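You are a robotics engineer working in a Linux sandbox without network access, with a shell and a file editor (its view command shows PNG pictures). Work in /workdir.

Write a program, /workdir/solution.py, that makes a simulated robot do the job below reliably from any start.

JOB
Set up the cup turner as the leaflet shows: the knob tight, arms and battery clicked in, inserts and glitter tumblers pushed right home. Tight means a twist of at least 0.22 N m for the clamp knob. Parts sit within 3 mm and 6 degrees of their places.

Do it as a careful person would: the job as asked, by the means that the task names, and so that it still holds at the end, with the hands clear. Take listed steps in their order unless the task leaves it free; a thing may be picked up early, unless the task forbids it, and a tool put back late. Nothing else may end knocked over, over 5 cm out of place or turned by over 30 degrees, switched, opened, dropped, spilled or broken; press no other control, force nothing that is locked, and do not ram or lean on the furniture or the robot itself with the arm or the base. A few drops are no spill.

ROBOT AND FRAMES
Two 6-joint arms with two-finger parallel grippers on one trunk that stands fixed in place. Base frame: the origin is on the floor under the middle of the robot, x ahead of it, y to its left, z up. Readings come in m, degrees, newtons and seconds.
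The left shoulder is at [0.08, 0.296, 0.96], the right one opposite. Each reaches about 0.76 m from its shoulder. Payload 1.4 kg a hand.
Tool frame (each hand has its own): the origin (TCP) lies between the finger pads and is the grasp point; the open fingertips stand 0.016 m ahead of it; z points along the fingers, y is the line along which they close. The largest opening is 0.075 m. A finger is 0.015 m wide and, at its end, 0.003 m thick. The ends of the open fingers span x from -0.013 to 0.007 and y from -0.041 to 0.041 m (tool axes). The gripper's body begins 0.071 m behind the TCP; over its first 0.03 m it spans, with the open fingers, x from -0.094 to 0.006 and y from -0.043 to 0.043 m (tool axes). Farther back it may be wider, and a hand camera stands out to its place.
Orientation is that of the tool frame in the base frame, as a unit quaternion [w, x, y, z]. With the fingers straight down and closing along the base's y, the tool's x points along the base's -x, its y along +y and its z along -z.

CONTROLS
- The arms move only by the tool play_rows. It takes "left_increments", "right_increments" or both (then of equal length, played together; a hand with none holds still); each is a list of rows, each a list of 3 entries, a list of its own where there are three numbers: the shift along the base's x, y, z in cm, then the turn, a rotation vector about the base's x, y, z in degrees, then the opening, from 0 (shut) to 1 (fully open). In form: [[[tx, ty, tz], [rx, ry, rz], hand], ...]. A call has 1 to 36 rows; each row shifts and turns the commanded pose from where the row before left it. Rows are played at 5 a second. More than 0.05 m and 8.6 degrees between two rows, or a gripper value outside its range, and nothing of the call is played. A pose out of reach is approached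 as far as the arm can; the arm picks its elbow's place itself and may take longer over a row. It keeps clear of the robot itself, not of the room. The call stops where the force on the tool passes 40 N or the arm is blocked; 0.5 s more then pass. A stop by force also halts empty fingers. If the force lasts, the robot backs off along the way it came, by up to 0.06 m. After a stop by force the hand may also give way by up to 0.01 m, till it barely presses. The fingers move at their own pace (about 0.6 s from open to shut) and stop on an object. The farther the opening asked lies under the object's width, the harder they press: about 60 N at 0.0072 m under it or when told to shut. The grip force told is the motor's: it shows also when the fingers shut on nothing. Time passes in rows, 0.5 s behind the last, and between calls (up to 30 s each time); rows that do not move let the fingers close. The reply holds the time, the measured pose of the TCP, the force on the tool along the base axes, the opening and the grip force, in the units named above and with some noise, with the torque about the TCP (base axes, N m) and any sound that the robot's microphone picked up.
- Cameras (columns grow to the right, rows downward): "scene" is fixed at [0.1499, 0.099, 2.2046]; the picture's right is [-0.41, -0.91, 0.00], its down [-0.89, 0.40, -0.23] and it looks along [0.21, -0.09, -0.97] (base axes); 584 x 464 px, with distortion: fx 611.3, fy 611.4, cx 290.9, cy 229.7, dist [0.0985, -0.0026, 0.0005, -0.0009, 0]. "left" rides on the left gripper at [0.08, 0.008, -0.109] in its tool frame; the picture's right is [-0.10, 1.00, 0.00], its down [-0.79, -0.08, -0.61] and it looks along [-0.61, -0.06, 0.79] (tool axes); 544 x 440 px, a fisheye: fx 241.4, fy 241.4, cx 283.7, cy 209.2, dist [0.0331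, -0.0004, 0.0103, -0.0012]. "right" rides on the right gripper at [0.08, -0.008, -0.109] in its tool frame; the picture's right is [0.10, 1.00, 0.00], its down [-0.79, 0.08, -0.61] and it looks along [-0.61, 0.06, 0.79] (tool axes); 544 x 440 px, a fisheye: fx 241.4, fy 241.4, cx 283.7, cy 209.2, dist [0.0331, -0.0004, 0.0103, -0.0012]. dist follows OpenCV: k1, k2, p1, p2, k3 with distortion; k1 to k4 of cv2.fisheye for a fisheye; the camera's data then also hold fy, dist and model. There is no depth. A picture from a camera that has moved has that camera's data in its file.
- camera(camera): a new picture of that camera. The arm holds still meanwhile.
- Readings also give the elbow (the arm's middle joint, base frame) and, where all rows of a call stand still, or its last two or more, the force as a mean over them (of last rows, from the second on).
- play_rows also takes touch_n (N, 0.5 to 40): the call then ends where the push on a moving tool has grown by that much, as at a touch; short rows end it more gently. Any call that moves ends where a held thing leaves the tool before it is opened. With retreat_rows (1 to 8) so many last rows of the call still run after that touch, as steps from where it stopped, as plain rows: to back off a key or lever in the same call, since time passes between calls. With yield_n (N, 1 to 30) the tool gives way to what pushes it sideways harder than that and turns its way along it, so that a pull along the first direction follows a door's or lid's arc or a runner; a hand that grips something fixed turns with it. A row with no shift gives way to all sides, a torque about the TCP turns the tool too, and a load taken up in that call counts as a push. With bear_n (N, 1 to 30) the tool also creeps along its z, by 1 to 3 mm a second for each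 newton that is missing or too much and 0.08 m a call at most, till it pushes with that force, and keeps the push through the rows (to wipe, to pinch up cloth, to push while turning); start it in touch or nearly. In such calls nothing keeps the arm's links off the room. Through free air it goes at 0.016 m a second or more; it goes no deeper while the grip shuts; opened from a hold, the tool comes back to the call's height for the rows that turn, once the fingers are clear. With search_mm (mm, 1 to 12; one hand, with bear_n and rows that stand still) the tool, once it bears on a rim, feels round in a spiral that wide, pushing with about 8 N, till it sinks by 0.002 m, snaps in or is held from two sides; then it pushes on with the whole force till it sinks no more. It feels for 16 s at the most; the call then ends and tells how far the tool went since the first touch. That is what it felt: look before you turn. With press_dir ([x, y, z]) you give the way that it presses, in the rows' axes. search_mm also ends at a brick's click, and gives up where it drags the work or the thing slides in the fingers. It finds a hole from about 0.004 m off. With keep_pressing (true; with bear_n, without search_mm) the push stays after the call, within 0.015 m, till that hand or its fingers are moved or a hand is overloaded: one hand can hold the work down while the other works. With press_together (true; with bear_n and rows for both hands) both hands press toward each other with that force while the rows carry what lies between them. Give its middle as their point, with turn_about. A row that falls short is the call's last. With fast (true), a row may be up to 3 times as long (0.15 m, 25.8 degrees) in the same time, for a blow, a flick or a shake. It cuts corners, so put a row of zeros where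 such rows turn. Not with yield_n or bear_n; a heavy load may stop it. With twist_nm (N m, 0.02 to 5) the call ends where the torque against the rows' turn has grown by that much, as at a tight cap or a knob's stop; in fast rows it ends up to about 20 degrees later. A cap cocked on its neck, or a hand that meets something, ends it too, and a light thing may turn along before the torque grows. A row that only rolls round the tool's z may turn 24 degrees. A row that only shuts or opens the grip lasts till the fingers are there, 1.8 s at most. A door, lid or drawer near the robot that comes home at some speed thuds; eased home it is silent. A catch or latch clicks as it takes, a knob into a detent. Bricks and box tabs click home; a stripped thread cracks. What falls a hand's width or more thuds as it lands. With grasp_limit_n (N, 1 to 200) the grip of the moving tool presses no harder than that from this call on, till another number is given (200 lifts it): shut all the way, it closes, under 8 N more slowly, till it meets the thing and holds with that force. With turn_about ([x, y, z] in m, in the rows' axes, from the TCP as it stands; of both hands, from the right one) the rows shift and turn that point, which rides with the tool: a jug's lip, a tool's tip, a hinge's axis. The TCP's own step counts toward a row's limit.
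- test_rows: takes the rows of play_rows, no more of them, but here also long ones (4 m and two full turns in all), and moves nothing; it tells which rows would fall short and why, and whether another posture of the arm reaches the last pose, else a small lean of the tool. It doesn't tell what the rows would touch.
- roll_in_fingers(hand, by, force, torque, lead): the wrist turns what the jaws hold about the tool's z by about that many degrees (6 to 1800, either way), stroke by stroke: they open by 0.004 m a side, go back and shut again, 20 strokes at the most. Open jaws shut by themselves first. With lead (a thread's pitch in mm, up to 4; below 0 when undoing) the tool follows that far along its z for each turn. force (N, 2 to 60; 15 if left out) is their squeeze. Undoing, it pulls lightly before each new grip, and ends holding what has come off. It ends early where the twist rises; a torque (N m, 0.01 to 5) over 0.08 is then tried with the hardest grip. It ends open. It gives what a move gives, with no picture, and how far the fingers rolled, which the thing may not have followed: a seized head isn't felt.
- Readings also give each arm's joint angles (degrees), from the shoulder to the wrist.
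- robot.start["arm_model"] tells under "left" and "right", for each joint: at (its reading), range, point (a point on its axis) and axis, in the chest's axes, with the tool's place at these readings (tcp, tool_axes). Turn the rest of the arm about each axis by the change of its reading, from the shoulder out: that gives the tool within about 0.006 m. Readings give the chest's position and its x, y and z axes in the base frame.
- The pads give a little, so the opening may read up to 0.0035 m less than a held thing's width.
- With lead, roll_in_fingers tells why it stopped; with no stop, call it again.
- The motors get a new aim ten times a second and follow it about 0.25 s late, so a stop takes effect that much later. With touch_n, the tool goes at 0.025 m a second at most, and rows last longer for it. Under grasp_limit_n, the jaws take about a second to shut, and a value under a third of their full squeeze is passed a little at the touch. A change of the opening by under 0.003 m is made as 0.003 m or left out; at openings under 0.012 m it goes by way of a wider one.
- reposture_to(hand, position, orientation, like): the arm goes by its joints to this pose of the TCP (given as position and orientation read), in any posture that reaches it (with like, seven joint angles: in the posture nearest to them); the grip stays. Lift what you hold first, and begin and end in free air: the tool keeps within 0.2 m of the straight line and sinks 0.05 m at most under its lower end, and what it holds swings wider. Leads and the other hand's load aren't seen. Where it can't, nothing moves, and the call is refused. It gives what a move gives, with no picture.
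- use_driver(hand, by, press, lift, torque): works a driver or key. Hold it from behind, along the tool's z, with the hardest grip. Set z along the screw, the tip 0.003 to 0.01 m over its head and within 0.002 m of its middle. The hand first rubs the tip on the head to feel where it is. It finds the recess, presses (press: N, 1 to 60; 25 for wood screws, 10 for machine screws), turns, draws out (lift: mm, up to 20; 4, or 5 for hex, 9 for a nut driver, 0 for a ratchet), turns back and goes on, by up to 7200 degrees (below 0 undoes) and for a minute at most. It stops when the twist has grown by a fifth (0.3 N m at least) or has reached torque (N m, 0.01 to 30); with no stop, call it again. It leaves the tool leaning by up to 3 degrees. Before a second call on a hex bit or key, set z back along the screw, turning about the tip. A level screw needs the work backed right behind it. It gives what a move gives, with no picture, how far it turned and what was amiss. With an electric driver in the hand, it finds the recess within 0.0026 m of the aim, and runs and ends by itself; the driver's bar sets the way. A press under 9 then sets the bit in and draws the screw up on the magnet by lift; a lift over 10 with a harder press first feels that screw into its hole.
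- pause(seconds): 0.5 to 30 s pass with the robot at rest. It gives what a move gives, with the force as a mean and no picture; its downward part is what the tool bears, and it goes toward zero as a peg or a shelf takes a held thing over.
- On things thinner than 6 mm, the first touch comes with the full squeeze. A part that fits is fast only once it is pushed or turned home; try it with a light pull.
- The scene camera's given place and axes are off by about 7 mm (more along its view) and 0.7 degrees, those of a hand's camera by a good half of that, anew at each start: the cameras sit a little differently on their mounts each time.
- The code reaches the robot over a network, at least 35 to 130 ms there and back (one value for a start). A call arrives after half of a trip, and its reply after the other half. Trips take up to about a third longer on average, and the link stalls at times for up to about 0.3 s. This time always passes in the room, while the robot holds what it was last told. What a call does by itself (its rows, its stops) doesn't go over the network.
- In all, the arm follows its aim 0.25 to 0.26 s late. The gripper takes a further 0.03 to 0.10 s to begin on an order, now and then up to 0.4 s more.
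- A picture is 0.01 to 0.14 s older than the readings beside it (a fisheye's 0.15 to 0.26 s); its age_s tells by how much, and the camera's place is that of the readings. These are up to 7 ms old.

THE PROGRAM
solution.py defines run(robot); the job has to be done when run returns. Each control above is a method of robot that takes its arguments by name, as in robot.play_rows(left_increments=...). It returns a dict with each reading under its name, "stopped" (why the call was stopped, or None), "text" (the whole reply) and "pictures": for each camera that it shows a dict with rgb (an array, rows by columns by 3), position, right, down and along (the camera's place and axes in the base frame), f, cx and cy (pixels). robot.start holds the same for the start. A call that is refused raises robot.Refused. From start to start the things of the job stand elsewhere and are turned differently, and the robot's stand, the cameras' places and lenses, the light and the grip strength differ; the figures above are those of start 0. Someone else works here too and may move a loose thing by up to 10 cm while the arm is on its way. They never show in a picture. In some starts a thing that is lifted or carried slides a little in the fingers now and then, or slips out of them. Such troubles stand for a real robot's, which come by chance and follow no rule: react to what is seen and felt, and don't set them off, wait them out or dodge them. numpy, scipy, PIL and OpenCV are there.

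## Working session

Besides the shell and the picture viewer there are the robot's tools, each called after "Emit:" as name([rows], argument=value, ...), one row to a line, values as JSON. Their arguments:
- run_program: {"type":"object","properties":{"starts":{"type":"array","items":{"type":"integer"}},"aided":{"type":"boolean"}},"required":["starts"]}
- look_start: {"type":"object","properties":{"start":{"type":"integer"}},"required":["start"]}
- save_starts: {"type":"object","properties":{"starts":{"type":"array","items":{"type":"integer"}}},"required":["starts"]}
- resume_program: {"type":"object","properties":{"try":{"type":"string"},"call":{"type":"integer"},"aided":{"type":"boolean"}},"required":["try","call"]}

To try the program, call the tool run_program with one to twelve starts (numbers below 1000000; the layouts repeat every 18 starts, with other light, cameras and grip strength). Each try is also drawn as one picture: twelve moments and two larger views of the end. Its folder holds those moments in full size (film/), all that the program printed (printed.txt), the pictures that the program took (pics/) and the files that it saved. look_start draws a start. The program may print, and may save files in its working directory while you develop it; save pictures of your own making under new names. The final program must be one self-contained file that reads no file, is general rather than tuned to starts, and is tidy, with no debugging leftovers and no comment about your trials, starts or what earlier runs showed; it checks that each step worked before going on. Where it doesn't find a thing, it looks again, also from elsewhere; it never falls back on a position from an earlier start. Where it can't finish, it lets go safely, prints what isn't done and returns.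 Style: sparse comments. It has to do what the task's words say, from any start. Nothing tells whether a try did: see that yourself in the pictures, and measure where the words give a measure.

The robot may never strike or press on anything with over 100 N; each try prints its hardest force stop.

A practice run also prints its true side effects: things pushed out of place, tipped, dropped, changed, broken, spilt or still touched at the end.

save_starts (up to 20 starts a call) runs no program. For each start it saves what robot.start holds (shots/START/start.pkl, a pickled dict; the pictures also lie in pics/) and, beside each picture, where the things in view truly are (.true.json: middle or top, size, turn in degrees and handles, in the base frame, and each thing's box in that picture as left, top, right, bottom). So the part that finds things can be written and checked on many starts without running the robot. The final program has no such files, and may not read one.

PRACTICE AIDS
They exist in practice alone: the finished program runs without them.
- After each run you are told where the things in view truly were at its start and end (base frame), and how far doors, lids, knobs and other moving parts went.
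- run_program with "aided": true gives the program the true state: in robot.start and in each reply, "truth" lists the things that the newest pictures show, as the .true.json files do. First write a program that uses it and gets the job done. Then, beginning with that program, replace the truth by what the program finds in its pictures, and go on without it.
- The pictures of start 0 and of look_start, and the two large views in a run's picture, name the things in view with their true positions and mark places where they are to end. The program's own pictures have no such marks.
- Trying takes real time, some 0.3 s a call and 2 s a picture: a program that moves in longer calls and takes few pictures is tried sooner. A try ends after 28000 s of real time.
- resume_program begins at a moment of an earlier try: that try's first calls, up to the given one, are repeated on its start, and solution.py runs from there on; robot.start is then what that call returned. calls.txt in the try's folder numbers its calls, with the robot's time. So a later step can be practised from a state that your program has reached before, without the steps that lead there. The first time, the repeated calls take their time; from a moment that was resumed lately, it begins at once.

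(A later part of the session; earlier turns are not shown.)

```bash
cd /workdir; cat dev/p5_grasp.py dev/p6a_seats.py dev/p6b_push.py dev/p6c_base.py
```

```text
# ---------------------------------------------------------------- grasps

PAD_AHEAD = 10.0
HOVER = 0.05


def round_pinches(places, width, step=15):
    return [((x, 0, 0), T[:3, 1], width, cost) for x, cost in places for T in turns(EX, step, 180)]


# Point between the pads, closing axis, width (mm) and how little it is liked.
PINCHES = {
    "base": [((BLOCK_X, POST_Y, 80), axis, 14, 0) for axis in (EX, EY)],
    "motor": [((0, 0, 12), EY, 46, 0), ((0, 0, 22), EY, 46, 0.5), ((0, 0, 24), EX, 49.6, 1.0)],
    "bar": [((0, y, z), EX, 27.4, abs(y) / 40 + (z - 4) / 3) for y in (-50, -25, 0, 25, 50) for z in (4, 6)],
    "knob": [((0, 0, 4), T[:3, 0], 29.4, 0) for T in turns(EZ, 60, 180)]
    + [((0, 0, 5), T[:3, 1], 33.5, 1.5) for T in turns(EZ, 60, 180)],
    "pan": [((x, 0, 2), EY, 58, abs(x) / 50) for x in (-25, 0, 25)]
    + [((x, 0, 6), EX, 2, 2.5) for x in (-51, 51)],
    "arm": [((39, 0, 0), axis, 24, 0) for axis in (EY, EZ)] + round_pinches([(15, 1.5)], 15.8),
    "insert": round_pinches([(-6, 0)], 50),
    "red": round_pinches([(-15, 0)], 56.2),
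    "blue": round_pinches([(-15, 0)], 56.2),
    "battery": [((0, 0, 9), EY, 30, 0), ((0, -4, 7), EX, 44, 0.3), ((0, -4, 0), EZ, 42, 0.6)],
}
SYMMETRIES = {"motor": [np.eye(4)], "bar": turns(EZ, 180), "knob": turns(EZ, 15), "pan": turns(EZ, 180),
              "arm": turns(EX, 90), "insert": turns(EX, 15), "red": turns(EX, 15), "blue": turns(EX, 15),
              "battery": [np.eye(4)]}
STANCES = {"motor": [shift(z=31)], "bar": [shift(z=5)], "pan": [shift(z=8.5)],
           "knob": [shift(z=10.5), shift(z=14.7) @ turn(EY, 90)], "arm": [shift(z=12)],
           "battery": [shift(z=21), shift(z=15) @ turn(EX, -90)],
           "insert": [shift(z=26) @ turn(EY, a) for a in (-90, 90)],
           "red": [shift(z=50) @ turn(EY, -90)], "blue": [shift(z=50) @ turn(EY, -90)]}


class Grasps:
    """All the ways to take one kind of part: the tool's poses in the part's frame."""

    def __init__(self, kind):
        found = []
        for point, axis, width, cost in PINCHES[kind]:
            first = unit(np.cross(axis, EX if abs(axis[0]) < 0.01 else EZ))
            for y in (axis, -axis):
                start = pose(np.array(point) * MM, np.c_[np.cross(y, first), y, first])
                found += [(start @ T @ shift(z=-PAD_AHEAD), width * MM, cost) for T in turns(EY, 10)]
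        T, width, cost = map(np.array, zip(*found))
        free = clearance(swept(T, BODY_SKIN), [new_part(kind, np.eye(4))]) > 6 * MM
        self.T, self.width, self.cost = T[free], width[free], cost[free] / 2
        hands = [np.vstack([finger_skin(w + 6 * MM), BODY_SKIN]) for w in self.width]
        hull = ConvexHull(hands[0]).vertices
        self.outline = np.array([apply(T, points[hull]) for T, points in zip(self.T, hands)])


def awkwardness(hand, tools, lift=HOVER, least=5):
    """How awkward each of these poses is for the hand; inf where it can't be had."""
    tilt = np.arccos(np.clip(-tools[:, 2, 2], -1, 1)) / DEG
    cost = np.full(len(tools), np.inf)
    k = np.nonzero(tilt < 66)[0]
    tools = tools[k]
    room = np.minimum(hand.reaches(tools), hand.reaches(tools + pose(lift * EZ) - np.eye(4)) + 3)
    awkward = ((tilt[k] - 20) / 40) ** 2 + 8 / np.maximum(room, 1) + 2 * tools[:, 2, 1] ** 2
    for T in hand.shunned:
        awkward += 4 * (norm(tools[:, :3, 3] - T[:3, 3], axis=1) < 0.04) * ((tools[:, :3, :3] * T[:3, :3]).sum((1, 2)) > 2.85)
    cost[k] = np.where(room > least, awkward, np.inf)
    return cost


class Place:
    """A pose for a part, and the straight way that it is moved to get there."""

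    def __init__(self, T, way=-EZ, run=0.0, final=False, floor=TABLE_LEVEL, cost=0.0):
        self.T, self.way, self.run, self.final, self.floor, self.cost = T, way, run, final, floor, cost


class Move:
    """One lift of a part: the hand, its grasp, where it goes, the room beside the fingers, and how far they draw it in."""

    def __init__(self, hand, grasp, width, place, room, aside=0.0):
        self.hand, self.grasp, self.width, self.place, self.room, self.aside = hand, grasp, width, place, room, aside


class Planner:
    LIFT_COST = 5.0

    def __init__(self, world):
        self.world = world
        self.grasps = {kind: Grasps(kind) for kind in PINCHES}

    def finger_room(self, hand, part, place, grasp, width, gaps=(8, 5, 3), spare=2.5 * MM):
        """How far (m) the fingers can open to each side there, or 0 if the hand doesn't fit."""
        obstacles = self.world.fixtures + self.world.lying([part])
        tool = place.T @ grasp
        poses = [moved(tool, EZ * h) for h in (0, 0.015, 0.03, HOVER)]
        poses += [moved(tool, -place.way * s) for s in np.arange(place.run, 0, -0.015)]
        if clearance(swept(poses, BODY_SKIN), obstacles).min() < spare + 4.5 * MM or hand.reaches(poses[-1]) < -3:
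            return 0
        for side in np.array(gaps) * MM:
            fingers = swept(poses, finger_skin(min(width + 2 * side, FULL_WIDTH)))
            if min(clearance(fingers, obstacles[:2]).min() + 1.3 * MM, clearance(fingers, obstacles[2:]).min()) > spare:
                return side
        return 0

    def spots(self, part, keep_out, count):
        """Free places on the board or the table, far from other things and from each other."""
        grid = np.array([(x, y, 0) for x in range(-165, 136, 20) for y in range(-480, 481, 20)]) * MM
        inside = np.array(BOARD_SIZE) * MM / 2 - np.abs(grid[:, :2])
        grid[inside.min(1) < 0, 2] = -BOARD_THICKNESS * MM
        grid = apply(self.world.board.T, grid)
        others = np.vstack([apply(p.T, SKINS[p.kind]) for p in self.world.lying([part]) + keep_out])
        room = np.minimum(cKDTree(others[:, :2]).query(grid[:, :2])[0], np.abs(inside.min(1)) + 0.012)
        merit = np.minimum(room, 0.07) - 0.02 * (inside.min(1) < 0) - 0.1 * np.abs(grid[:, 0] - 0.36) - 0.03 * np.abs(grid[:, 1])
        found = []
        for k in np.argsort(-merit):
            if room[k] > 0.028 and len(found) < count and all(norm(grid[k] - p) > 0.22 / count ** 0.5 for p in found):
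                found.append(grid[k])
        return found

    def stops(self, part, keep_out=(), final=False, count=10):
        """Places where the part could be put down."""
        stances = [max(twins(part.kind, S), key=lambda T: T[2, :3] @ part.T[2, :3]) for S in STANCES[part.kind]]
        poses = np.array([pose(p) @ Y @ S for p in self.spots(part, list(keep_out), count) for Y in turns(EZ, 15) for S in stances])
        points = swept(poses, SKINS[part.kind][::3])
        free = clearance(points, self.world.lying([part]) + list(keep_out) + self.world.fixtures[2:]) > 0.014
        local = apply(inv(self.world.board.T), points)
        inside = (np.array(BOARD_SIZE) * MM / 2 - np.abs(local[..., :2])).min(-1)
        off = local[..., 2].min(1) < -4 * MM
        good = free & np.where(off, inside.max(1) < -6 * MM, inside.min(1) > -4 * MM) & (local[..., 0].min(1) > -0.195)
        return [Place(poses[k], final=final, floor=points[k, :, 2].min(), cost=0.4 * off[k]) for k in np.nonzero(good)[0]]

    def chain(self, part, places, lifts, aside):
        """The cheapest series of at most that many lifts from where the part lies to a final place."""
        grasps, hands = self.grasps[part.kind], self.world.hands
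        places = [Place(moved(part.T, aside * EX))] + places
        cost = np.array([np.hstack([awkwardness(hand, place.T @ grasps.T) + grasps.cost + place.cost for hand in hands])
                         for place in places])
        cost[np.tile([(grasps.outline @ place.T[2, :3]).min(1) + place.T[2, 3] < place.floor + MM for place in places], 2)] = np.inf
        if aside:
            across = (np.abs((part.T @ grasps.T)[:, 0, 1]) > 0.9) & (grasps.width + 2 * aside < FULL_WIDTH - 8 * MM)
            cost[0, ~np.tile(across, 2)] = np.inf
        final = np.array([place.final for place in places])
        rooms, n = {}, len(grasps.T)
        for _ in range(2500):
            to_go, choices = np.where(final, 0.0, np.inf), []
            for _ in range(lifts):
                arrive = cost + to_go[:, None]
                total = cost + arrive[1:].min(0) + self.LIFT_COST
                choices.append((total.argmin(1), arrive[1:].argmin(0) + 1))
                to_go = np.where(final, 0.0, total.min(1))
            if np.isinf(to_go[0]):
                break
            here, moves, known = 0, [], len(rooms)
            for best, target in reversed(choices):
                g, there = best[here], target[best[here]]
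                hand, grasp, width = hands[g // n], grasps.T[g % n], grasps.width[g % n]
                for end in {here, there} - {end for end in (here, there) if (end, g) in rooms}:
                    gaps = [aside / MM + 4] if aside and not end else (8, 5, 3)
                    rooms[end, g] = self.finger_room(hand, part, places[end], grasp, width, gaps)
                    cost[end, g] += 0.3 * max(0.008 / rooms[end, g] - 1, 0) if rooms[end, g] else np.inf
                moves.append(Move(hand, grasp, width, places[there], rooms[here, g], aside))
                here = there
                if final[here]:
                    break
            if known == len(rooms):
                return to_go[0], moves
        return np.inf, []

    def next_move(self, part, goals):
        """The first lift on the way to a goal. A part too near the robot is drawn away from it by the closing fingers."""
        cost, moves = self.chain(part, goals, 1, 0)
        for bound, count, aside in ((2 * self.LIFT_COST + 2, 10, 0), (100, 45, 0), (100, 20, 0.018)):
            if cost > bound:
                cost, moves = self.chain(part, goals + self.stops(part, count=count), 4, aside)
        if not moves:
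            raise Trouble("there is no way to take the " + part.kind)
        LOG("PLAN", part.kind, "%.1f" % cost, [(m.hand.side, describe(m.place.T @ m.grasp), P6(m.grasp), m.room, m.aside) for m in moves])
        return moves[0]

    def onward(self, hand, *choices):
        """Where to take the held part, as it lies in the fingers: the easiest place of the first choice that
        has one, or else a place to put it down."""
        part = hand.held
        grasp = inv(part.local)
        for places in itertools.chain((choice() for choice in choices), (self.stops(part, count=n) for n in (10, 45))):
            tools = np.array([place.T @ grasp for place in places]).reshape(-1, 4, 4)
            costs = awkwardness(hand, tools, 0.02, 0) + [place.cost for place in places]
            for spare, k in itertools.product((2 * MM, -0.5 * MM), np.argsort(costs)[:min(30, np.isfinite(costs).sum())]):
                room = self.finger_room(hand, part, places[k], grasp, hand.width, (8, 5, 3, 2), spare)
                if room:
                    return places[k], room
        raise Trouble("there is nowhere to put the " + part.kind)

# ---------------------------------------------------------------- where the parts belong

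SHAFT_Z, BAR_TOP = POCKET_FLOOR + 40, POCKET_FLOOR + 72
ARM_X = -15.2
INSERT_X = ARM_X - 2.6 - 26
TUMBLER_X = INSERT_X - 26 - 4 + 50
AXLE = ("arm", "insert", "red", "blue")


class Seat:
    """A part's place on the base and the way it goes in. It slides in over the length engaged (mm), the last
    of which (catch) it has to be screwed or snapped; on is the seat that it hangs on."""

    def __init__(self, base, name, kind, at, way, engaged, catch=0.0, on=None):
        self.base, self.name, self.kind, self.local, self.way, self.on = base, name, kind, shift(*at), way, on
        self.engaged, self.catch = engaged * MM, catch * MM
        self.part, self.fast, self.presses = None, False, 0

    @property
    def T(self):
        if self.on is None:
            return self.base.T @ self.local
        return self.on.part.T @ inv(self.on.nearest(self.on.part.T)) @ inv(self.on.local) @ self.local

    @property
    def direction(self):
        return self.T[:3, :3] @ self.way

    def nearest(self, T):
        """Of the turns with which the part fits here, the one nearest to the pose T."""
        same = np.array(ALIKE.get(self.kind, [np.eye(4)]) if self.kind != "knob" else turns(EZ, 2))
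        return same[(same[:, :3, :3] * (inv(self.T) @ T)[:3, :3]).sum((1, 2)).argmax()]

    def offsets(self):
        """How far the part is short of home and beside its way (m), and how far it is turned (degrees)."""
        off = inv(self.T) @ self.part.T @ inv(self.nearest(self.part.T))
        along = off[:3, 3] @ self.way
        return -along, norm(off[:3, 3] - along * self.way), norm(rotvec(off)) / DEG

    def places(self):
        T, way = self.T, self.direction
        return [Place(T @ same, way, self.engaged + 0.012, True) for same in SYMMETRIES[self.kind]]


def seats(base):
    """The leaflet's steps 2 to 9, in order."""
    def pair(name, kinds, x, z, *entry, on=(None, None)):
        return [Seat(base, side + name, kind, (x, y, z), *entry, on=under)
                for side, kind, y, under in zip(("left ", "right "), kinds, STATIONS, on)]

    motors = pair("motor", ["motor"] * 2, BLOCK_X, POCKET_FLOOR + 31, -EZ, 14)
    bar = Seat(base, "clamp bar", "bar", (BLOCK_X, POST_Y, BAR_TOP - 5), -EZ, 8)
    knob = Seat(base, "clamp knob", "knob", (BLOCK_X, POST_Y, BAR_TOP + 10.5), -EZ, 14, 5.5)
    pans = pair("drip pan", ["pan"] * 2, PAN_X, PLATE_TOP + 8.5, -EZ, 2)
    arms = pair("arm", ["arm"] * 2, ARM_X, SHAFT_Z, EX, 17, 2.3, on=motors)
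    inserts = pair("insert", ["insert"] * 2, INSERT_X, SHAFT_Z, EX, 50, on=arms)
    tumblers = pair("tumbler", ["red", "blue"], TUMBLER_X, SHAFT_Z, EX, 96, on=inserts)
    battery = Seat(base, "battery", "battery", (*DOCK, PLATE_TOP + 21), -EZ, 12, 2.5)
    return motors + [bar, knob] + pans + arms + inserts + tumblers + [battery]

# ---------------------------------------------------------------- pushing and turning

TIPS = 0.008
TIP_SKIN = np.vstack([finger_skin(TIPS), BODY_SKIN])
TIP_CORNERS = np.array(list(itertools.product((6.3, -5.7), (6.8, -6.8), [16]))) * MM
SHANK_SKIN = TIP_SKIN[TIP_SKIN[:, 2] < 0.008]
FLEX = 0.2  # the give that the motors' readings don't show, against the give that they do


def touching(point, way, yaw, tilt, roll):
    """The tool's pose when its fingertips, going along way, meet the point with their foremost edge."""
    T = leaning(point, yaw, tilt) @ turn(EZ, roll)
    corners = TIP_CORNERS @ T[:3, :3].T
    behind = (corners @ way).max() - corners @ way
    return moved(T, -np.average(corners + np.outer(behind, way), 0, np.exp(-behind / (3 * MM))))


class Push:
    """A straight push from where the hand is. The command is bent so that the force doesn't tilt the soft wrist.
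    A brace is the other hand's push that holds the work meanwhile."""

    def __init__(self, hand, way, point, brace=None):
        self.hand, self.way, self.point, self.brace = hand, way, point, brace
        self.rest, self.origin = hand.aim, hand.T[:3, 3]
        self.give = (hand.strained(hand.aim, way, point) - hand.aim)[:3, 3] @ way
        self.depth, self.force, self.going = 0.0, 0.0, 1.0

    def aim(self, also=0):
        at = self.way * self.depth
        return self.hand.strained(moved(self.rest, at), self.way * self.force + also, self.point + at)

    def play(self, detour=(), speed=0.004):
        """Carry out the push; what the tool falls short of its depth goes into the force."""
        beside = self.brace and (self.brace.hand, self.brace.aim(-0.4 * self.force * self.way))
        aims = [moved(self.aim(), by) for by in detour] or self.hand.rows_along([self.aim()], speed)
        self.hand.play(aims, beside=beside)
        short = self.depth - (self.hand.T[:3, 3] - self.origin) @ self.way
        self.depth, self.force = self.depth - short, self.force + short / self.give

    def advance(self, step):
        """Go a step further, or push the harder if the last step gained nothing."""
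        before = self.depth
        self.depth += self.going * step
        self.force += (1 - self.going) * step / self.give
        self.play()
        self.going = float(np.clip((self.depth - before) / step, 0, 1))
        LOG("    push %.1f/%.1f/%.0f" % (self.depth / MM, self.force, self.hand.load))

    def until(self, force, depth, newtons=1.5):
        """Advance, by steps of about so many newtons, up to a force, a depth or a click."""
        while self.force < force and self.depth < depth and self.hand.load < 34 and not self.hand.link.clicked:
            self.advance(np.clip(newtons * self.give, 0.0015, 0.006))

    def circle(self, radius):
        """Run round a circle while pressing, to find a hole or to free a jam."""
        across = radius * unit(np.cross(self.way, EY))
        self.play([rot(self.way * a * DEG) @ across for a in range(0, 361, 40)] + [np.zeros(3)])
        self.going = 1.0
        LOG("    circle %.1f/%.1f" % (self.depth / MM, self.force))

    @property
    def gained(self):
        return self.depth - FLEX * self.give * max(self.force, 0)

    def ease(self, back=0.0):
        self.depth, self.force = self.gained - back, 0.0
        self.play(speed=0.008)


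def best_poses(hand, options, stroke, obstacles):
    """Of the fingertip poses and their costs, those that the hand can have with these shifts, the best first."""
    poses, cost = map(np.array, zip(*options))
    shifted = [poses + pose(by) - np.eye(4) for by in stroke]
    room = np.min([hand.reaches(T) for T in shifted], 0)
    cost = np.where(room > 8, cost + 10 / np.maximum(room, 1), np.inf)
    for T in hand.shunned:
        cost += 2 * (norm(poses[:, :3, 3] - T[:3, 3], axis=1) < 0.012) * ((poses[:, :3, :3] * T[:3, :3]).sum((1, 2)) > 2.85)
    order = np.argsort(cost)[:min(400, np.isfinite(cost).sum())]
    if len(order):
        order = order[np.min([clearance(swept(T[order], SHANK_SKIN), obstacles) for T in shifted], 0) > 3 * MM]
    return poses[order], cost[order]


def plan_press(world, seat, tail, run):
    """Poses for one hand to push on a part's tail and for the other to hold the clamp bar down, near that line."""
    way, station = seat.direction, seat.local[1, 3] / MM
    obstacles = world.fixtures + world.lying()
    beside = [part for part in obstacles if not (part.parent is world.base and part.kind in AXLE
                                                 and abs(part.local[1, 3] / MM - station) < 20)]
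    holds = [(touching(apply(world.base.T, np.array((BLOCK_X + 4, POST_Y + y, BAR_TOP)) * MM), -EZ, yaw, tilt, roll),
              abs(POST_Y + y - station) / 40 + tilt / 40)
             for y in (-64, -48, -32, 32, 48, 64) for yaw in range(-90, 91, 15) for tilt in (0, 15, 30, 45) for roll in (-30, 0, 30)]
    pushes = [(touching(tail, way, heading(way) + yaw, tilt, roll), (yaw / 45) ** 2 + abs(tilt - 50) / 20 + abs(roll) / 60)
              for yaw in range(-60, 61, 15) for tilt in (38, 45, 52, 60) for roll in (-30, 0, 30)]
    pushes = [(T, cost) for T, cost in pushes if clearance(swept([T], SHANK_SKIN), [seat.part])[0] > 0.5 * MM]
    stroke, best = (-0.016 * way, (run + 0.004) * way), (np.inf,)
    for pusher in world.hands:
        helper = world.other(pusher)
        held, hold_cost = best_poses(helper, holds, (0 * EZ, 0.025 * EZ), obstacles)
        for T, push_cost in list(zip(*best_poses(pusher, pushes, stroke, beside)))[:10 * bool(len(held))]:
            ends = [moved(T, by) for by in stroke]
            bulk = [part for end in ends for part in gripper_parts(end, TIPS) + [new_part("wrist", end)]]
            room = np.minimum(clearance(swept(held, TIP_SKIN), bulk, 0.05), apart(helper.balls(held), pusher.balls(ends[1])))
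            cost = push_cost + np.where(room > 0.022, hold_cost - 20 * room, np.inf)
            if cost.min() < best[0]:
                best = cost.min(), pusher, T, held[cost.argmin()]
    if np.isinf(best[0]):
        raise Trouble("there is no way to push the %s home" % seat.name)
    return best[1:]


def plan_top_press(world, part, top):
    """The hand and its pose to press down on a part with the fingertips."""
    options = [(touching(top, -EZ, yaw, tilt, 0), tilt / 20) for yaw in range(-90, 91, 15) for tilt in (0, 10, 20, 30, 40)]
    found = [(cost, k, T) for k, hand in enumerate(world.hands)
             for T, cost in zip(*best_poses(hand, options, (-0.004 * EZ, 0.03 * EZ), world.fixtures + world.lying([part])))]
    if not found:
        raise Trouble("there is no way to press on the " + part.kind)
    _, k, T = min(found, key=lambda option: option[0])
    return world.hands[k], T


def stroke(axis, grasp, first, last, sink=0.0):
    """The tool's poses as it turns the grasp about the axis, sinking on the way."""
    shares = np.linspace(0, 1, int(abs(last - first) / 6) + 2)
    return np.array([axis @ shift(z=-sink * s) @ turn(EZ, first + s * (last - first)) @ grasp for s in shares])


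def plan_turning(world, axis):
    """A hand, a grasp across the knob's flats and the angle through which it can be turned clockwise."""
    options = []
    for hand, yaw, tilt, span in itertools.product(world.hands, range(30, 360, 60), range(-40, 41, 10), (120, 60)):
        grasp = leaning((0, 0, 0), yaw, tilt) @ shift(z=-PAD_AHEAD)
        tools = stroke(axis, grasp, 0, -span)
        if np.abs(np.diff(hand.linkage.inverse(tools), axis=0)).max() < 20 * DEG:
            options.append((awkwardness(hand, tools, 0.03).max() + abs(tilt) / 30 + 2 * (span == 60), len(options), hand, grasp, span))
    for cost, _, hand, grasp, span in sorted(options):
        points = swept(stroke(axis, grasp, 0, -span), np.vstack([finger_skin(0.045), BODY_SKIN]))
        if np.isfinite(cost) and clearance(points, world.fixtures + [p for p in world.lying() if p.kind != "knob"]).min() > 3 * MM:
            return hand, grasp, span
    raise Trouble("there is no way to turn the knob")


# ---------------------------------------------------------------- where to work on the base

def unhandiness(world, centres):
    """How hard the work would be with the base's middle at each of these points, square to the board."""
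    knob = centres + world.board.T[:3, :3] @ (BLOCK_X * MM, POST_Y * MM, 0)
    near, far = np.sort([norm((knob - hand.linkage.points[0])[:, :2], axis=1) for hand in world.hands], 0)
    overhang = -0.075 - apply(inv(world.board.T), centres)[:, 0]
    excess = np.array([(near - 0.48) / 0.02, (far - 0.58) / 0.04, (0.42 - centres[:, 0]) / 0.03, overhang / 0.025])
    return (np.maximum(excess, 0) ** 2).sum(0)


def plan_base(world):
    """A way (shift, then turn) to a handier place for the base, and the parts that lie in it; none if it stands well."""
    start, board = world.base.T, world.board.T
    yaw = wrap(heading(board[:3, 0]) - heading(start[:3, 0]))
    others = [part for part in world.lying(world.group(world.base))]
    outlines = [apply(part.T, SKINS[part.kind][::2]) for part in others]
    owner = np.repeat(np.arange(len(others)), [len(points) for points in outlines])
    outlines = np.vstack(outlines)[:, :2]
    fixed = np.array([part.kind in ("rest", "red", "blue", "insert") for part in others])

    def gaps(path):
        local = np.abs((outlines - path[:, None, :2, 3]) @ path[:, :2, :2])
        least = np.ones(len(others))
        np.minimum.at(least, owner, (local - (0.095, 0.118)).max(-1).min(0))
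        return least

    needed = np.minimum(gaps(start[None]) - 2 * MM, 9 * MM)
    centres = apply(board, np.array([(x, y, 0) for x in range(-110, 71, 10) for y in range(-80, 81, 10)]) * MM)
    costs = unhandiness(world, centres) + 5 * norm(centres - start[:3, 3], axis=1)
    best = (unhandiness(world, start[None, :3, 3])[0] - 2 + (yaw / 5) ** 2, [], [])
    for k in np.argsort(costs):
        for angle in [yaw] + [yaw - 360 * np.sign(yaw)] * int(abs(yaw) > 150):
            if costs[k] < best[0]:
                there = pose(centres[k], start[:3, :3])
                path = line(start, there, 0.008) + [there @ turn(EZ, a) for a in np.linspace(0, angle, int(abs(angle) / 4) + 2)[1:]]
                blocking = gaps(np.array(path)) < needed
                cost = costs[k] + 3 * blocking.sum() + 100 * (blocking & fixed).sum()
                if cost < best[0]:
                    best = cost, path, list(itertools.compress(others, blocking))
    return best[1:]


def plan_drag(planner, path):
    """The grasp on the post that takes the base furthest along the path, and that part of the path."""
    world, grasps = planner.world, planner.grasps["base"]
    path, options = np.array([world.base.T] + path), []
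    for hand in world.hands:
        for grasp in grasps.T[grasps.T[:, 2, 2] < -0.7]:
            costs = awkwardness(hand, path @ grasp, 0.03)
            jumps = np.abs(np.diff(hand.linkage.inverse(path @ grasp), axis=0, prepend=np.nan)).max(1) > 20 * DEG
            length = np.argmax(np.r_[(costs > 4) | jumps, True])
            if length > 1 and np.isfinite(awkwardness(hand, path[:1] @ grasp)[0]):
                options.append((costs[:length].max() + costs[0] - 0.5 * length, len(options), hand, grasp, length))
    for _, _, hand, grasp, length in sorted(options):
        if clearance(swept(path[:length] @ grasp, hand.skin()), world.fixtures + world.lying([world.base])).min() > 0.012:
            return Move(hand, grasp, 14 * MM, None, 8 * MM), list(path[1:length])
    raise Trouble("there is no way to move the base")
```

```bash
cd /workdir; cat dev/p7_job.py dev/lab.py
```

```text
# ---------------------------------------------------------------- handling parts

def squeezed(local, grasp):
    """A part's pose in the hand once the pads have squared and centred it."""
    point = apply(local @ grasp, (0, 0, PAD_AHEAD * MM))
    return pose(point * (1, 0, 1), rot(np.cross((local @ grasp)[:3, 1], EY))) @ pose(-point) @ local


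class Handler:
    """Takes parts up, carries them and puts them down."""

    def __init__(self, world):
        self.world, self.planner, self.base = world, Planner(world), world.base

    def grip(self, part, move):
        """Shut the hand on a part; tells False if the part turns out to lie elsewhere."""
        world, hand = self.world, move.hand

        def tool():
            return moved(part.T @ move.grasp, move.aside * EX)

        world.park(world.other(hand))
        hand.preshape(move.width + 2 * move.room)
        hand.shunned.append(tool())
        world.travel(hand, moved(tool(), HOVER * EZ))
        found = inspect(world, hand, part)
        if found:
            hand.creep(tool(), -EZ, (35, 22, 12))
            part.slack = resting(part.T, 1.5, 1.5, 0.1 if part is self.base else 1)
            found = world.look(hand, part).seen[part][1] > 0.35 or inspect(world, hand, part)
        if found:
            hand.creep(tool(), -EZ, (5, 1.5, 0))
            hand.jaws(0)
            LOG("GRIP", part.kind, "%.1f of %.1f" % (hand.width / MM, move.width / MM), P6(inv(tool()) @ hand.T))
            if abs(hand.width - move.width) > (5 * MM if move.width > 6 * MM else 3 * MM) or hand.width < 0.4 * MM:
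                part.lost = True
                raise Trouble("the %s hand missed the %s" % (hand.side, part.kind))
            hand.hold(part)
        hand.shunned.pop()
        return found

    def take(self, part, move):
        hand = move.hand
        if self.grip(part, move):
            part.local = squeezed(part.local, move.grasp)
            if part.kind == "knob" and hand.width < 30 * MM < move.width:
                part.local = part.local @ turn(EZ, 30)
            part.slack = spread((1.5, 1.0, 1.5), (2, 3, 2), inv(part.local))
            hand.step(HOVER * EZ, speed=0.015)
            self.world.look(hand)

    def release(self, hand, room, parent=None):
        hand.jaws(hand.width + 2 * room + 1 * MM)
        part = hand.drop()
        part.attach(parent)
        hand.step(HOVER * EZ)
        return part

    def put(self, hand, place, room):
        world, part = self.world, hand.held
        LOG("PUT", part.kind, P6(inv(world.board.T) @ place.T), describe(place.T @ inv(part.local)))
        world.travel(hand, moved(place.T @ inv(part.local), 0.03 * EZ))
        world.look(hand)
        hand.creep(place.T @ inv(part.local), -EZ, (18, 10, 5, 1.5, -1.5))
        self.release(hand, room)
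        part.T = place.T
        inspect(world, hand, part)

    def fetch(self, part, goals):
        """Get a part into a hand that can take it to one of the goals; gives the hand, that place and its room."""
        for _ in range(7):
            planned = []
            if part.lost:
                seek(self.world, part)
            if not isinstance(part.parent, Hand):
                move = self.planner.next_move(part, goals())
                planned = [move.place] * (not move.place.final)
                self.take(part, move)
            if isinstance(part.parent, Hand):
                hand = part.parent
                place, room = self.planner.onward(hand, lambda: planned, goals)
                if place.final:
                    return hand, place, room
                if not planned:
                    hand.shunned += [place.T @ inv(part.local) for place in goals()[:24]]
                self.put(hand, place, room)
        raise Trouble("the %s can't be got hold of" % part.kind)

    def set_aside(self, part, keep_out=()):
        self.put(*self.fetch(part, lambda: self.planner.stops(part, keep_out, True, 16)))

    def drag_base(self, path):
        """Slide the base along the path by its post, with some of its weight taken up."""
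        move, path = plan_drag(self.planner, path)
        LOG("DRAG", move.hand.side, describe(self.base.T @ move.grasp), len(path), P6(inv(self.world.board.T) @ path[-1]))
        if self.grip(self.base, move):
            hand, grasp = move.hand, inv(self.base.local)
            hand.step(0.007 * EZ, speed=0.004)
            lift = (hand.T @ inv(grasp))[2, 3] - path[0][2, 3]
            hand.follow([moved(T @ grasp, lift * EZ) for T in path], 0.01)
            hand.step(-0.007 * EZ, speed=0.004)
            hand.relax()
            self.release(hand, move.room)
            self.base.T = path[-1]
            inspect(self.world, hand, self.base)
            LOG("DRAGGED", P6(inv(self.world.board.T) @ self.base.T))

    def arrange_base(self):
        """Bring the base to where both hands can work on it, clearing its way first."""
        for _ in range(10):
            path, blocking = plan_base(self.world)
            if blocking:
                self.set_aside(blocking[0], [new_part("base", T) for T in path[::4] + path[-1:]])
            elif path:
                self.drag_base(path)
            else:
                break

    def watch(self, hand, *sought):
        """Look at the base and these parts; it is trouble if the base has been moved."""
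        self.base.slack = resting(self.base.T, 1.5, 0.8, 0.05)
        view = self.world.look(hand, self.base, *sought)
        if view.seen[self.base][1] < 0.4 and not inspect(self.world, hand, self.base):
            raise Trouble("the base has been moved")
        return view


# ---------------------------------------------------------------- the job

POCKETED = {"motor": (49.6, 46, 62), "battery": (44, 30, 42)}
TIGHT = 0.36


class Job(Handler):
    def __init__(self, world):
        super().__init__(world)
        self.seats, self.entering = seats(self.base), None

    def line_up(self, hand, seat, aim):
        """Bring the held part to aim, given in its seat's frame, looking on the way."""
        part, under = hand.held, [seat.on.part] if seat.on else []

        def tool():
            return seat.T @ aim @ inv(part.local)

        self.world.park(self.world.other(hand))
        before = np.array([moved(tool(), -0.016 * seat.direction + up * EZ) for up in (0.025, 0.012, 0)])
        self.world.travel(hand, before[np.minimum(hand.reaches(before), 4).argmax()])
        self.watch(hand)
        hand.go(moved(tool(), -0.018 * seat.direction), speed=0.012)
        for marks in ((13, 9.5, 6.5), (4.5, 3, 1.5, 0)):
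            self.watch(hand, *under)
            hand.creep(tool(), seat.direction, marks)
        LOG("LINED", seat.name, P6(inv(seat.T @ aim) @ part.T), describe(hand.T))

    def corner_in(self, hand, seat):
        """Dip one corner into the pocket, draw it into the pocket's corner and stand the part up there."""
        def tipped(toward, degrees, inside, depth):
            corner = pose((toward - EZ) * POCKETED[seat.kind] / 2 * MM)
            lean = corner @ turn(np.cross(EZ, toward), degrees) @ inv(corner)
            return pose((seat.engaged - depth * MM) * EZ - toward * inside * MM) @ lean

        def tool(*stage):
            return seat.T @ tipped(*stage) @ inv(hand.held.local)

        def handiness(toward):
            tools = np.array([tool(toward, 6, 0, depth) for depth in (5, -10, -30)])
            room = clearance(swept(tools, np.vstack([finger_skin(hand.width), BODY_SKIN])), self.world.lying()).min()
            return min(hand.reaches(tools).min(), 30) + 6 * min(room / MM, 5)

        corner = max((np.array([x, y, 0]) for x in (1, -1) for y in (1, -1)), key=handiness)
        LOG("CORNER", corner, "%.0f" % handiness(corner))
        self.line_up(hand, seat, tipped(corner, 6, 2, -2))
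        self.entering = seat
        lead = hand.aim @ inv(hand.read)
        for stage in ((6, 2, 5), (6, -6, 5), (3, -6, 5), (0, -5, 6), (0, -2.5, 8), (0, 0, 9)):
            hand.play(hand.rows_along([lead @ hand.calibration.reading(tool(corner, *stage))], 0.003))
            LOG("  stage", stage, P6(inv(seat.T) @ hand.held.T))

    def slide(self, hand, seat):
        """Push the held part in lightly, circling where it meets a rim; tells whether it went in."""
        push, limit = Push(hand, seat.direction, seat.part.T[:3, 3]), 4.5 if seat.kind in AXLE else 8.0
        travel = seat.offsets()[0]
        for radius in (2, 3.5, 5, 0):
            push.until(limit, travel + 8 * MM, 1.5 if seat.kind in AXLE else 3)
            if travel - push.gained < seat.catch + 4 * MM or not radius:
                break
            push.circle(radius * MM)
        if seat.kind == "battery" and push.depth > travel - 6 * MM:
            push.until(24, travel + 20 * MM, 4)
        push.ease()
        self.watch(hand)
        short = seat.offsets()[0]
        LOG("SLID", seat.name, "travel %.1f" % (travel / MM), "offsets %.1f %.1f %.1f" % tuple(np.divide(seat.offsets(), (MM, MM, 1))))
        return short < max(seat.catch + 4 * MM, seat.engaged - 0.015)

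    def insert(self, seat):
        hand, place, room = self.fetch(seat.part, seat.places)
        self.world.link.clicked = False
        if seat.kind in POCKETED:
            self.corner_in(hand, seat)
        else:
            self.line_up(hand, seat, pose(-(seat.engaged + 2 * MM) * seat.way, (inv(seat.T) @ place.T)[:3, :3]))
            self.entering = seat
        if not self.slide(hand, seat):
            hand.step(-seat.direction * (seat.engaged - seat.offsets()[0] + 0.018), speed=0.006)
            self.entering = None
            raise Trouble("the %s didn't go in" % seat.name)
        self.entering, seat.fast, seat.presses = None, self.world.link.clicked, 0
        self.release(hand, room, self.base)
        self.examine(seat, hand)

    def examine(self, seat, hand):
        """Measure how a part sits; one that isn't in its seat is loose again."""
        part, same = seat.part, seat.nearest(seat.part.T)
        part.T = seat.T @ pose(-seat.way * max(seat.offsets()[0], 0)) @ same
        mm, degrees = (0.4, 0.6) if seat.kind in AXLE else (0.5, (1, 1, 8)) if seat.kind == "knob" else (1.5, 1.5)
        part.slack = spread(np.where(seat.way, 2.5, mm), degrees, inv(same))
        count, quality = self.watch(hand, part).seen[part]
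        if quality < 0.35:
            part.attach(None)
            inspect(self.world, hand, part)
        short, aside, angle = seat.offsets()
        inside = short < max(seat.catch + 3 * MM, seat.engaged - 0.012) and aside < 2.6 * MM and angle < 5
        part.attach(self.base if inside else None)
        LOG("SITS", seat.name, count, "%.2f" % quality, "offsets %.1f %.1f %.1f" % (short / MM, aside / MM, angle), inside, seat.fast)

    def tighten(self, seat):
        """Screw the knob down in strokes, and at last by small steps till the twist has risen enough."""
        world, knob = self.world, seat.part
        phase = turn(EZ, heading(knob.local[:3, 0]))

        def axis():
            return seat.T @ shift(z=7.5) @ phase

        hand, grasp, span = plan_turning(world, axis())
        LOG("TURN", hand.side, describe(axis() @ grasp), span)
        world.park(world.other(hand))
        hand.preshape(0.044)
        hand.shunned.append(axis() @ grasp)
        world.travel(hand, moved(axis() @ grasp, 0.03 * EZ))
        free, wary = [], False
        for count in range(3600 // span):
            if count % 4 == 0:
                knob.slack = spread((0.3, 0.3, 1.5), (0.3, 0.3, 8))
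                self.watch(hand, knob)
            hand.creep(axis() @ grasp, -EZ, (12, 4, 0) if count == 0 else (0,))
            hand.jaws(0)
            if not 0.025 < hand.width < 0.036:
                raise Trouble("the hand missed the knob")
            lead, start = inv(hand.read) @ hand.aim, hand.T

            def aims(first, last):
                return [hand.calibration.reading(T) @ lead for T in stroke(axis(), grasp, first, last, 1.5)[1:]]

            def turned():
                return wrap(heading(start[:3, 1]) - heading(hand.T[:3, 1]))

            twists = []
            if not wary:
                wary = bool(hand.play(hand.rows_along(aims(0, -span), 0.02), twist_nm=0.2)["stopped"])
                free += [hand.twist] * (not wary)
            for angle in np.arange(max(turned(), 0) + 4, span + 12, 3) if wary else ():
                hand.play(hand.rows_along(aims(1 - angle, -angle), 0.02), rest=1)
                twists.append(hand.twist - np.median(free[-5:] or [0.1]))
                seat.fast = len(twists) > 2 and np.median(twists[-3:]) > TIGHT
                if seat.fast:
                    break
            LOG("  stroke", count, "w%.1f" % (hand.width / MM), "turned %.0f" % turned(), "Mz %.2f" % hand.twist, *["%.2f" % t for t in twists])
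            wary, angle = wary and np.median(twists[-3:] or [1]) > 0.1, turned()
            knob.local = moved(knob.local, -EZ * np.clip(seat.offsets()[0], 0, angle / 360 * MM)) @ turn(EZ, -angle)
            if twists:
                hand.relax()
            hand.jaws(0.044)
            if seat.fast:
                break
            phase = phase @ turn(EZ, wrap(-angle, 60))
            hand.go(*stroke(axis(), grasp, -angle - wrap(-angle, 60), 0), speed=0.02)
        hand.shunned.pop()
        hand.step(HOVER * EZ)
        self.examine(seat, hand)

    def touch(self, hand, tool, way, *sought):
        """Bring the fingertips to just short of tool(), the pose in which they touch."""
        hand.preshape(TIPS)
        hand.shunned.append(tool())
        self.world.travel(hand, moved(tool(), -0.018 * way))
        self.watch(hand, *sought)
        hand.creep(tool(), way, (12, 8, 4.5))
        hand.shunned.pop()
        return apply(hand.T, (0, 0, 0.016))

    def push_home(self, seat):
        """Push a part onto its axle with the fingertips, while the other hand holds the turner down."""
        world, part = self.world, seat.part
        tail = apply(part.T, (part.shape.corners[:, 0].min(), 0, 0)) + 0.014 * EZ * (seat.kind == "insert")
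        run = max(seat.offsets()[0], 0)
        hand, tool, hold = plan_press(world, seat, tail, run)
        LOG("PRESS", hand.side, describe(tool), describe(hold), P6(inv(self.base.T) @ hold))
        helper, tool, hold = world.other(hand), inv(part.T) @ tool, inv(self.base.T) @ hold
        world.park(hand)
        brace = Push(helper, -EZ, self.touch(helper, lambda: self.base.T @ hold, -EZ))
        brace.until(27, 0.03, 6)
        push = Push(hand, seat.direction, self.touch(hand, lambda: part.T @ tool, seat.direction), brace)
        push.until(27 if seat.catch else 16, run + 0.035, 2.8)
        self.pressed(seat, push)
        brace.ease()
        helper.step(0.04 * EZ)
        hand.step(0.035 * EZ - 0.01 * seat.direction)
        self.examine(seat, hand)

    def press_down(self, seat):
        part = seat.part
        hand, tool = plan_top_press(self.world, part, apply(part.T, (0, 0, part.shape.corners[:, 2].max())))
        LOG("PRESS", hand.side, describe(tool))
        tool = inv(part.T) @ tool
        self.world.park(self.world.other(hand))
        push = Push(hand, -EZ, self.touch(hand, lambda: part.T @ tool, -EZ))
        push.until(34, 0.035, 4)
        self.pressed(seat, push)
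        hand.step(0.035 * EZ)
        self.examine(seat, hand)

    def pressed(self, seat, push):
        """End a push. A catch that stays silent under two hard pushes had taken before."""
        seat.presses += push.force > (22 if seat.catch else 12) or push.hand.load > 33
        seat.fast = self.world.link.clicked or seat.presses > bool(seat.catch)
        self.world.link.clicked = False
        push.ease(0.005)
        seat.part.T = moved(seat.part.T, seat.direction * seat.offsets()[0] * seat.fast)

    def home(self, seat):
        if seat.part is None or seat.part.parent is not self.base:
            return False
        if seat.catch:
            return seat.fast and seat.offsets()[0] < 2.5 * MM
        return seat.offsets()[0] < (1.5 if seat.kind in AXLE and not seat.fast else 3) * MM

    def work_on(self, seat):
        if seat.part.parent is not self.base:
            if seat.kind in ("motor", "bar") and not isinstance(seat.part.parent, Hand):
                self.arrange_base()
            self.insert(seat)
        elif seat.kind == "knob":
            self.tighten(seat)
        elif seat.kind in AXLE:
            self.push_home(seat)
        else:
            self.press_down(seat)

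    def recover(self, seat, failures):
        """Free the hands after trouble, and find out how things stand."""
        world, entering, self.entering = self.world, self.entering, None
        for hand in world.hands:
            if hand.held and (entering or hand.held is self.base):
                hand.relax()
                self.release(hand, 5 * MM, entering and self.base)
            elif hand.T[2, 3] < TABLE_LEVEL + 0.17:
                if not hand.held and hand.opening == 0:
                    hand.jaws(hand.width + 0.012)
                hand.go(world.raised(hand, hand.T, hand.T[2, 3] + 0.04), speed=0.01)
        hand = peek(world, apply(self.base.T, (0, 0, 0.04)), hidden=world.group(self.base))
        if hand:
            inspect(world, hand, self.base)
            if seat.part.parent is self.base:
                self.examine(seat, hand)
        for hand in world.hands:
            if hand.held and (failures % 3 == 0 or hand.held is not seat.part):
                hand.shunned.append(seat.T @ seat.nearest(hand.held.T) @ inv(hand.held.local))
                self.put(hand, *self.planner.onward(hand))
        for part in world.parts:
            if part.lost:
                seek(world, part)

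    def mount(self, seat):
        taken = [other.part for other in self.seats]
        loose = [part for part in self.world.parts if part.kind == seat.kind and part not in taken]
        seat.part = seat.part or max(loose, key=lambda part: part.T[1, 3])
        failures, shaken = 0, False
        for _ in range(16):
            try:
                if shaken:
                    self.recover(seat, failures)
                shaken = False
                if self.home(seat):
                    LOG("HOME", seat.name)
                    return
                self.work_on(seat)
            except Trouble as trouble:
                print("%s: %s" % (seat.name, trouble))
                LOG("TROUBLE", seat.name, trouble)
                failures, shaken = failures + 1, True
        raise Trouble("the %s could not be fitted" % seat.name)

    def check(self):
        """Look once more at the parts that the later steps could have nudged."""
        for seat in self.seats[-3:]:
            hand = peek(self.world, seat.part.T[:3, 3], hidden=[seat.part])
            if hand:
                self.examine(seat, hand)
            self.mount(seat)

    def finish(self):
        """Put down what is held and take both hands out of the way."""
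        for hand in self.world.hands:
            try:
                if hand.held:
                    self.put(hand, *self.planner.onward(hand))
                self.world.park(hand)
            except Trouble as trouble:
                print(trouble)


def run(robot):
    world = World(robot)
    TRUTH(world, "start")
    try:
        survey(world)
    except Trouble as trouble:
        print("Nothing is done:", trouble)
        return
    job = Job(world)
    try:
        for seat in job.seats:
            job.mount(seat)
        job.check()
    except Trouble as trouble:
        print("Stopped:", trouble)
    job.finish()
    left = [seat.name for seat in job.seats if not job.home(seat)]
    print("Not done: " + ", ".join(left) if left else "The cup turner is set up.")
    TRUTH(world, "end")

import pickle,time,sys,traceback
_f=open('log.txt','w')
np.set_printoptions(precision=1,suppress=True,linewidth=200)
class Skip(Exception):pass
class Abort(Exception):pass
_tr=[0];CAP=2600
def LOG(*a):
    print(*a,file=_f,flush=True)
    if a[0]=='TROUBLE':
        _tr[0]+=1
        if _tr[0]>=4:raise Skip()
_mount=Job.mount
def mount(self,seat):
    _tr[0]=0
    if seat.on and not self.home(seat.on):return
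    try:_mount(self,seat)
    except Skip:
        LOG('SKIP',seat.name);_tr[0]=-99
        try:self.recover(seat,3)
        except Trouble as t:LOG('SKIP2',t)
    LOG('TIME',seat.name,self.world.link.last['t'])
    if seat.kind in('motor','bar') and not self.home(seat):raise Trouble('dev stop')
Job.mount=mount
_check=Job.check
Job.check=lambda self:_check(self) if all(self.home(s) for s in self.seats) else None
def P6(T): return '[%s|%s]'%(' '.join('%.1f'%v for v in T[:3,3]*1e3),' '.join('%.1f'%v for v in rotvec(T)/DEG))
def describe(T):
    z=T[:3,2];return 't%d/y%d'%(np.degrees(np.arccos(-z[2])),heading(-T[:3,0]))
def render(view,parts,scene,sc=2):
    im=cv2.resize((view.smooth[...,::-1]*255).astype(np.uint8),None,fx=sc,fy=sc,interpolation=cv2.INTER_CUBIC)
    e=Edges(view,parts,scene,4)
    if e.count:
        off,w=e.match(np.zeros(e.count),1.0)
        for (u,v),ww in zip(e.uv,w/np.maximum(e.weight,1e-6)):
            cv2.circle(im,(int(((u+.5)*sc-.5)*8),int(((v+.5)*sc-.5)*8)),6,(0,255,0) if ww>0.25 else (0,0,255),-1,cv2.LINE_AA,3)
    return np.ascontiguousarray(im[::-1,::-1])
_call=Link.call;_n=[0];_t=[0]
def call(self,name,**a):
    r=_call(self,name,**a);_n[0]+=1
    if name not in('camera','test_rows'):
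        h=a.get('hand') or next((k[:-11] for k in a if 'incr' in k),'left')
        o={k:(np.round(v,2).tolist() if not isinstance(v,(bool,str)) else v) for k,v in a.items() if 'incr' not in k}
        extra={k:v for k,v in r.items() if not k.startswith(("stopped","stops so far","the left tool","the right tool")) and k not in('text','truth','pictures','t','stopped','chest position','chest axes') and not k.startswith(('left_','right_','left j','right j'))}
        if h+'_position' in r:LOG('  #%d t%.0f'%(_n[0],r['t']),name[:4],h[0],len(a.get(h+'_increments',[])),o or '',np.array(r[h+'_position'])*1e3,'F',np.array(r[h+'_ft_force']),'M',r[h+'_torque'],'w%.1f g%.0f'%(r[h+'_width']*1e3,r[h+'_grip_force']),r['stopped'] or '',extra or '')
    if name=='test_rows' and 'fall short' in r['text']:
        _t[0]+=1
        if _t[0]%20==1:LOG('  test #%d'%_n[0],r['text'][r['text'].find('(row'):][:70])
    if r.get('t',0)>CAP and name=='play_rows':raise Abort()
    if name=='camera':self.truth=r.get('truth') or []
    return r
Link.call=call
NAMES={'base':'turner base','motor':'turner motor','bar':'clamp bar','knob':'clamp knob','pan':'drip pan','arm':'turner arm','insert':'cup insert','red':'glitter tumbler','blue':'glitter tumbler','battery':'battery pack','rest':'cup rest'}
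def true_base(w):
    b=[t for t in getattr(w.link,'truth',[]) if t['name']=='turner base']
    if b:return pose(b[0]['centre'])@turn(EZ,b[0]['yaw']+90)@shift(z=-59)
def against_truth(w,p):
    c=apply(p.T,p.shape.centre);ts=[t for t in getattr(w.link,'truth',[]) if t['name']==NAMES[p.kind]]
    if not ts:return ''
    B=true_base(w)
    if B is not None and p is not w.base and norm(c-w.base.T[:3,3])<0.2:
        c=apply(inv(w.base.T),c);t=min(ts,key=lambda t:norm(apply(inv(B),t['centre'])-c));e=apply(inv(B),t['centre'])
        return 'true(base) %s err %s t%s'%(e*1e3,(c-e)*1e3,t['tilt'])
    t=min(ts,key=lambda t:norm(t['centre']-c));return 'err %s y%s t%s'%((c-t['centre'])*1e3,t['yaw'],t['tilt'])
_look=World.look
def look(self,hand,*sought):
    t0=time.process_time();before=hand.T;g=hand.held.local if hand.held else None;old={p:p.T for p in sought}
    view=_look(self,hand,*sought)
    LOG(' look #%d'%_n[0],hand.side,'q%.2f'%view.quality,'corr',P6(inv(before)@hand.T),' '.join('%s:%d/%.2f'%(p.kind,*v) for p,v in view.seen.items() if v[0]>=10),'cpu%.1f'%(time.process_time()-t0))
    for p in sought:LOG('   sought',p.kind,'q%.2f'%view.seen.get(p,(0,0))[1],'moved',P6(inv(old[p])@p.T),against_truth(self,p))
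    if g is not None:LOG('   held q%.2f'%view.held_quality,'moved',P6(inv(g)@hand.held.local),against_truth(self,hand.held))
    cv2.imwrite('v%04d.jpg'%_n[0],render(view,[self.board]+self.known()+view.own[:2]+view.own[3:],self.fixtures[:2]+self.known()),[1,80])
    return view
World.look=look
def TRUTH(w,tag):
    if 'truth' not in w.link.robot.start:return
    w.link.call('camera',camera='scene');B=true_base(w)
    if B is not None:LOG('TRUTH',tag,P6(B),'; '.join('%s %s y%.0f t%s'%(t['name'].split()[-1],(apply(inv(B),t['centre'])*1e3).round(),wrap(t['yaw']+90-heading(B[:3,0])),t['tilt']) for t in w.link.truth))
_run=run
def run(robot):
    try:_run(robot)
    except Abort:LOG('ABORT')
    except Exception:
        LOG('CRASH',traceback.format_exc());raise
    finally:LOG('END cpu %.0f calls %d'%(time.process_time(),_n[0]))
```

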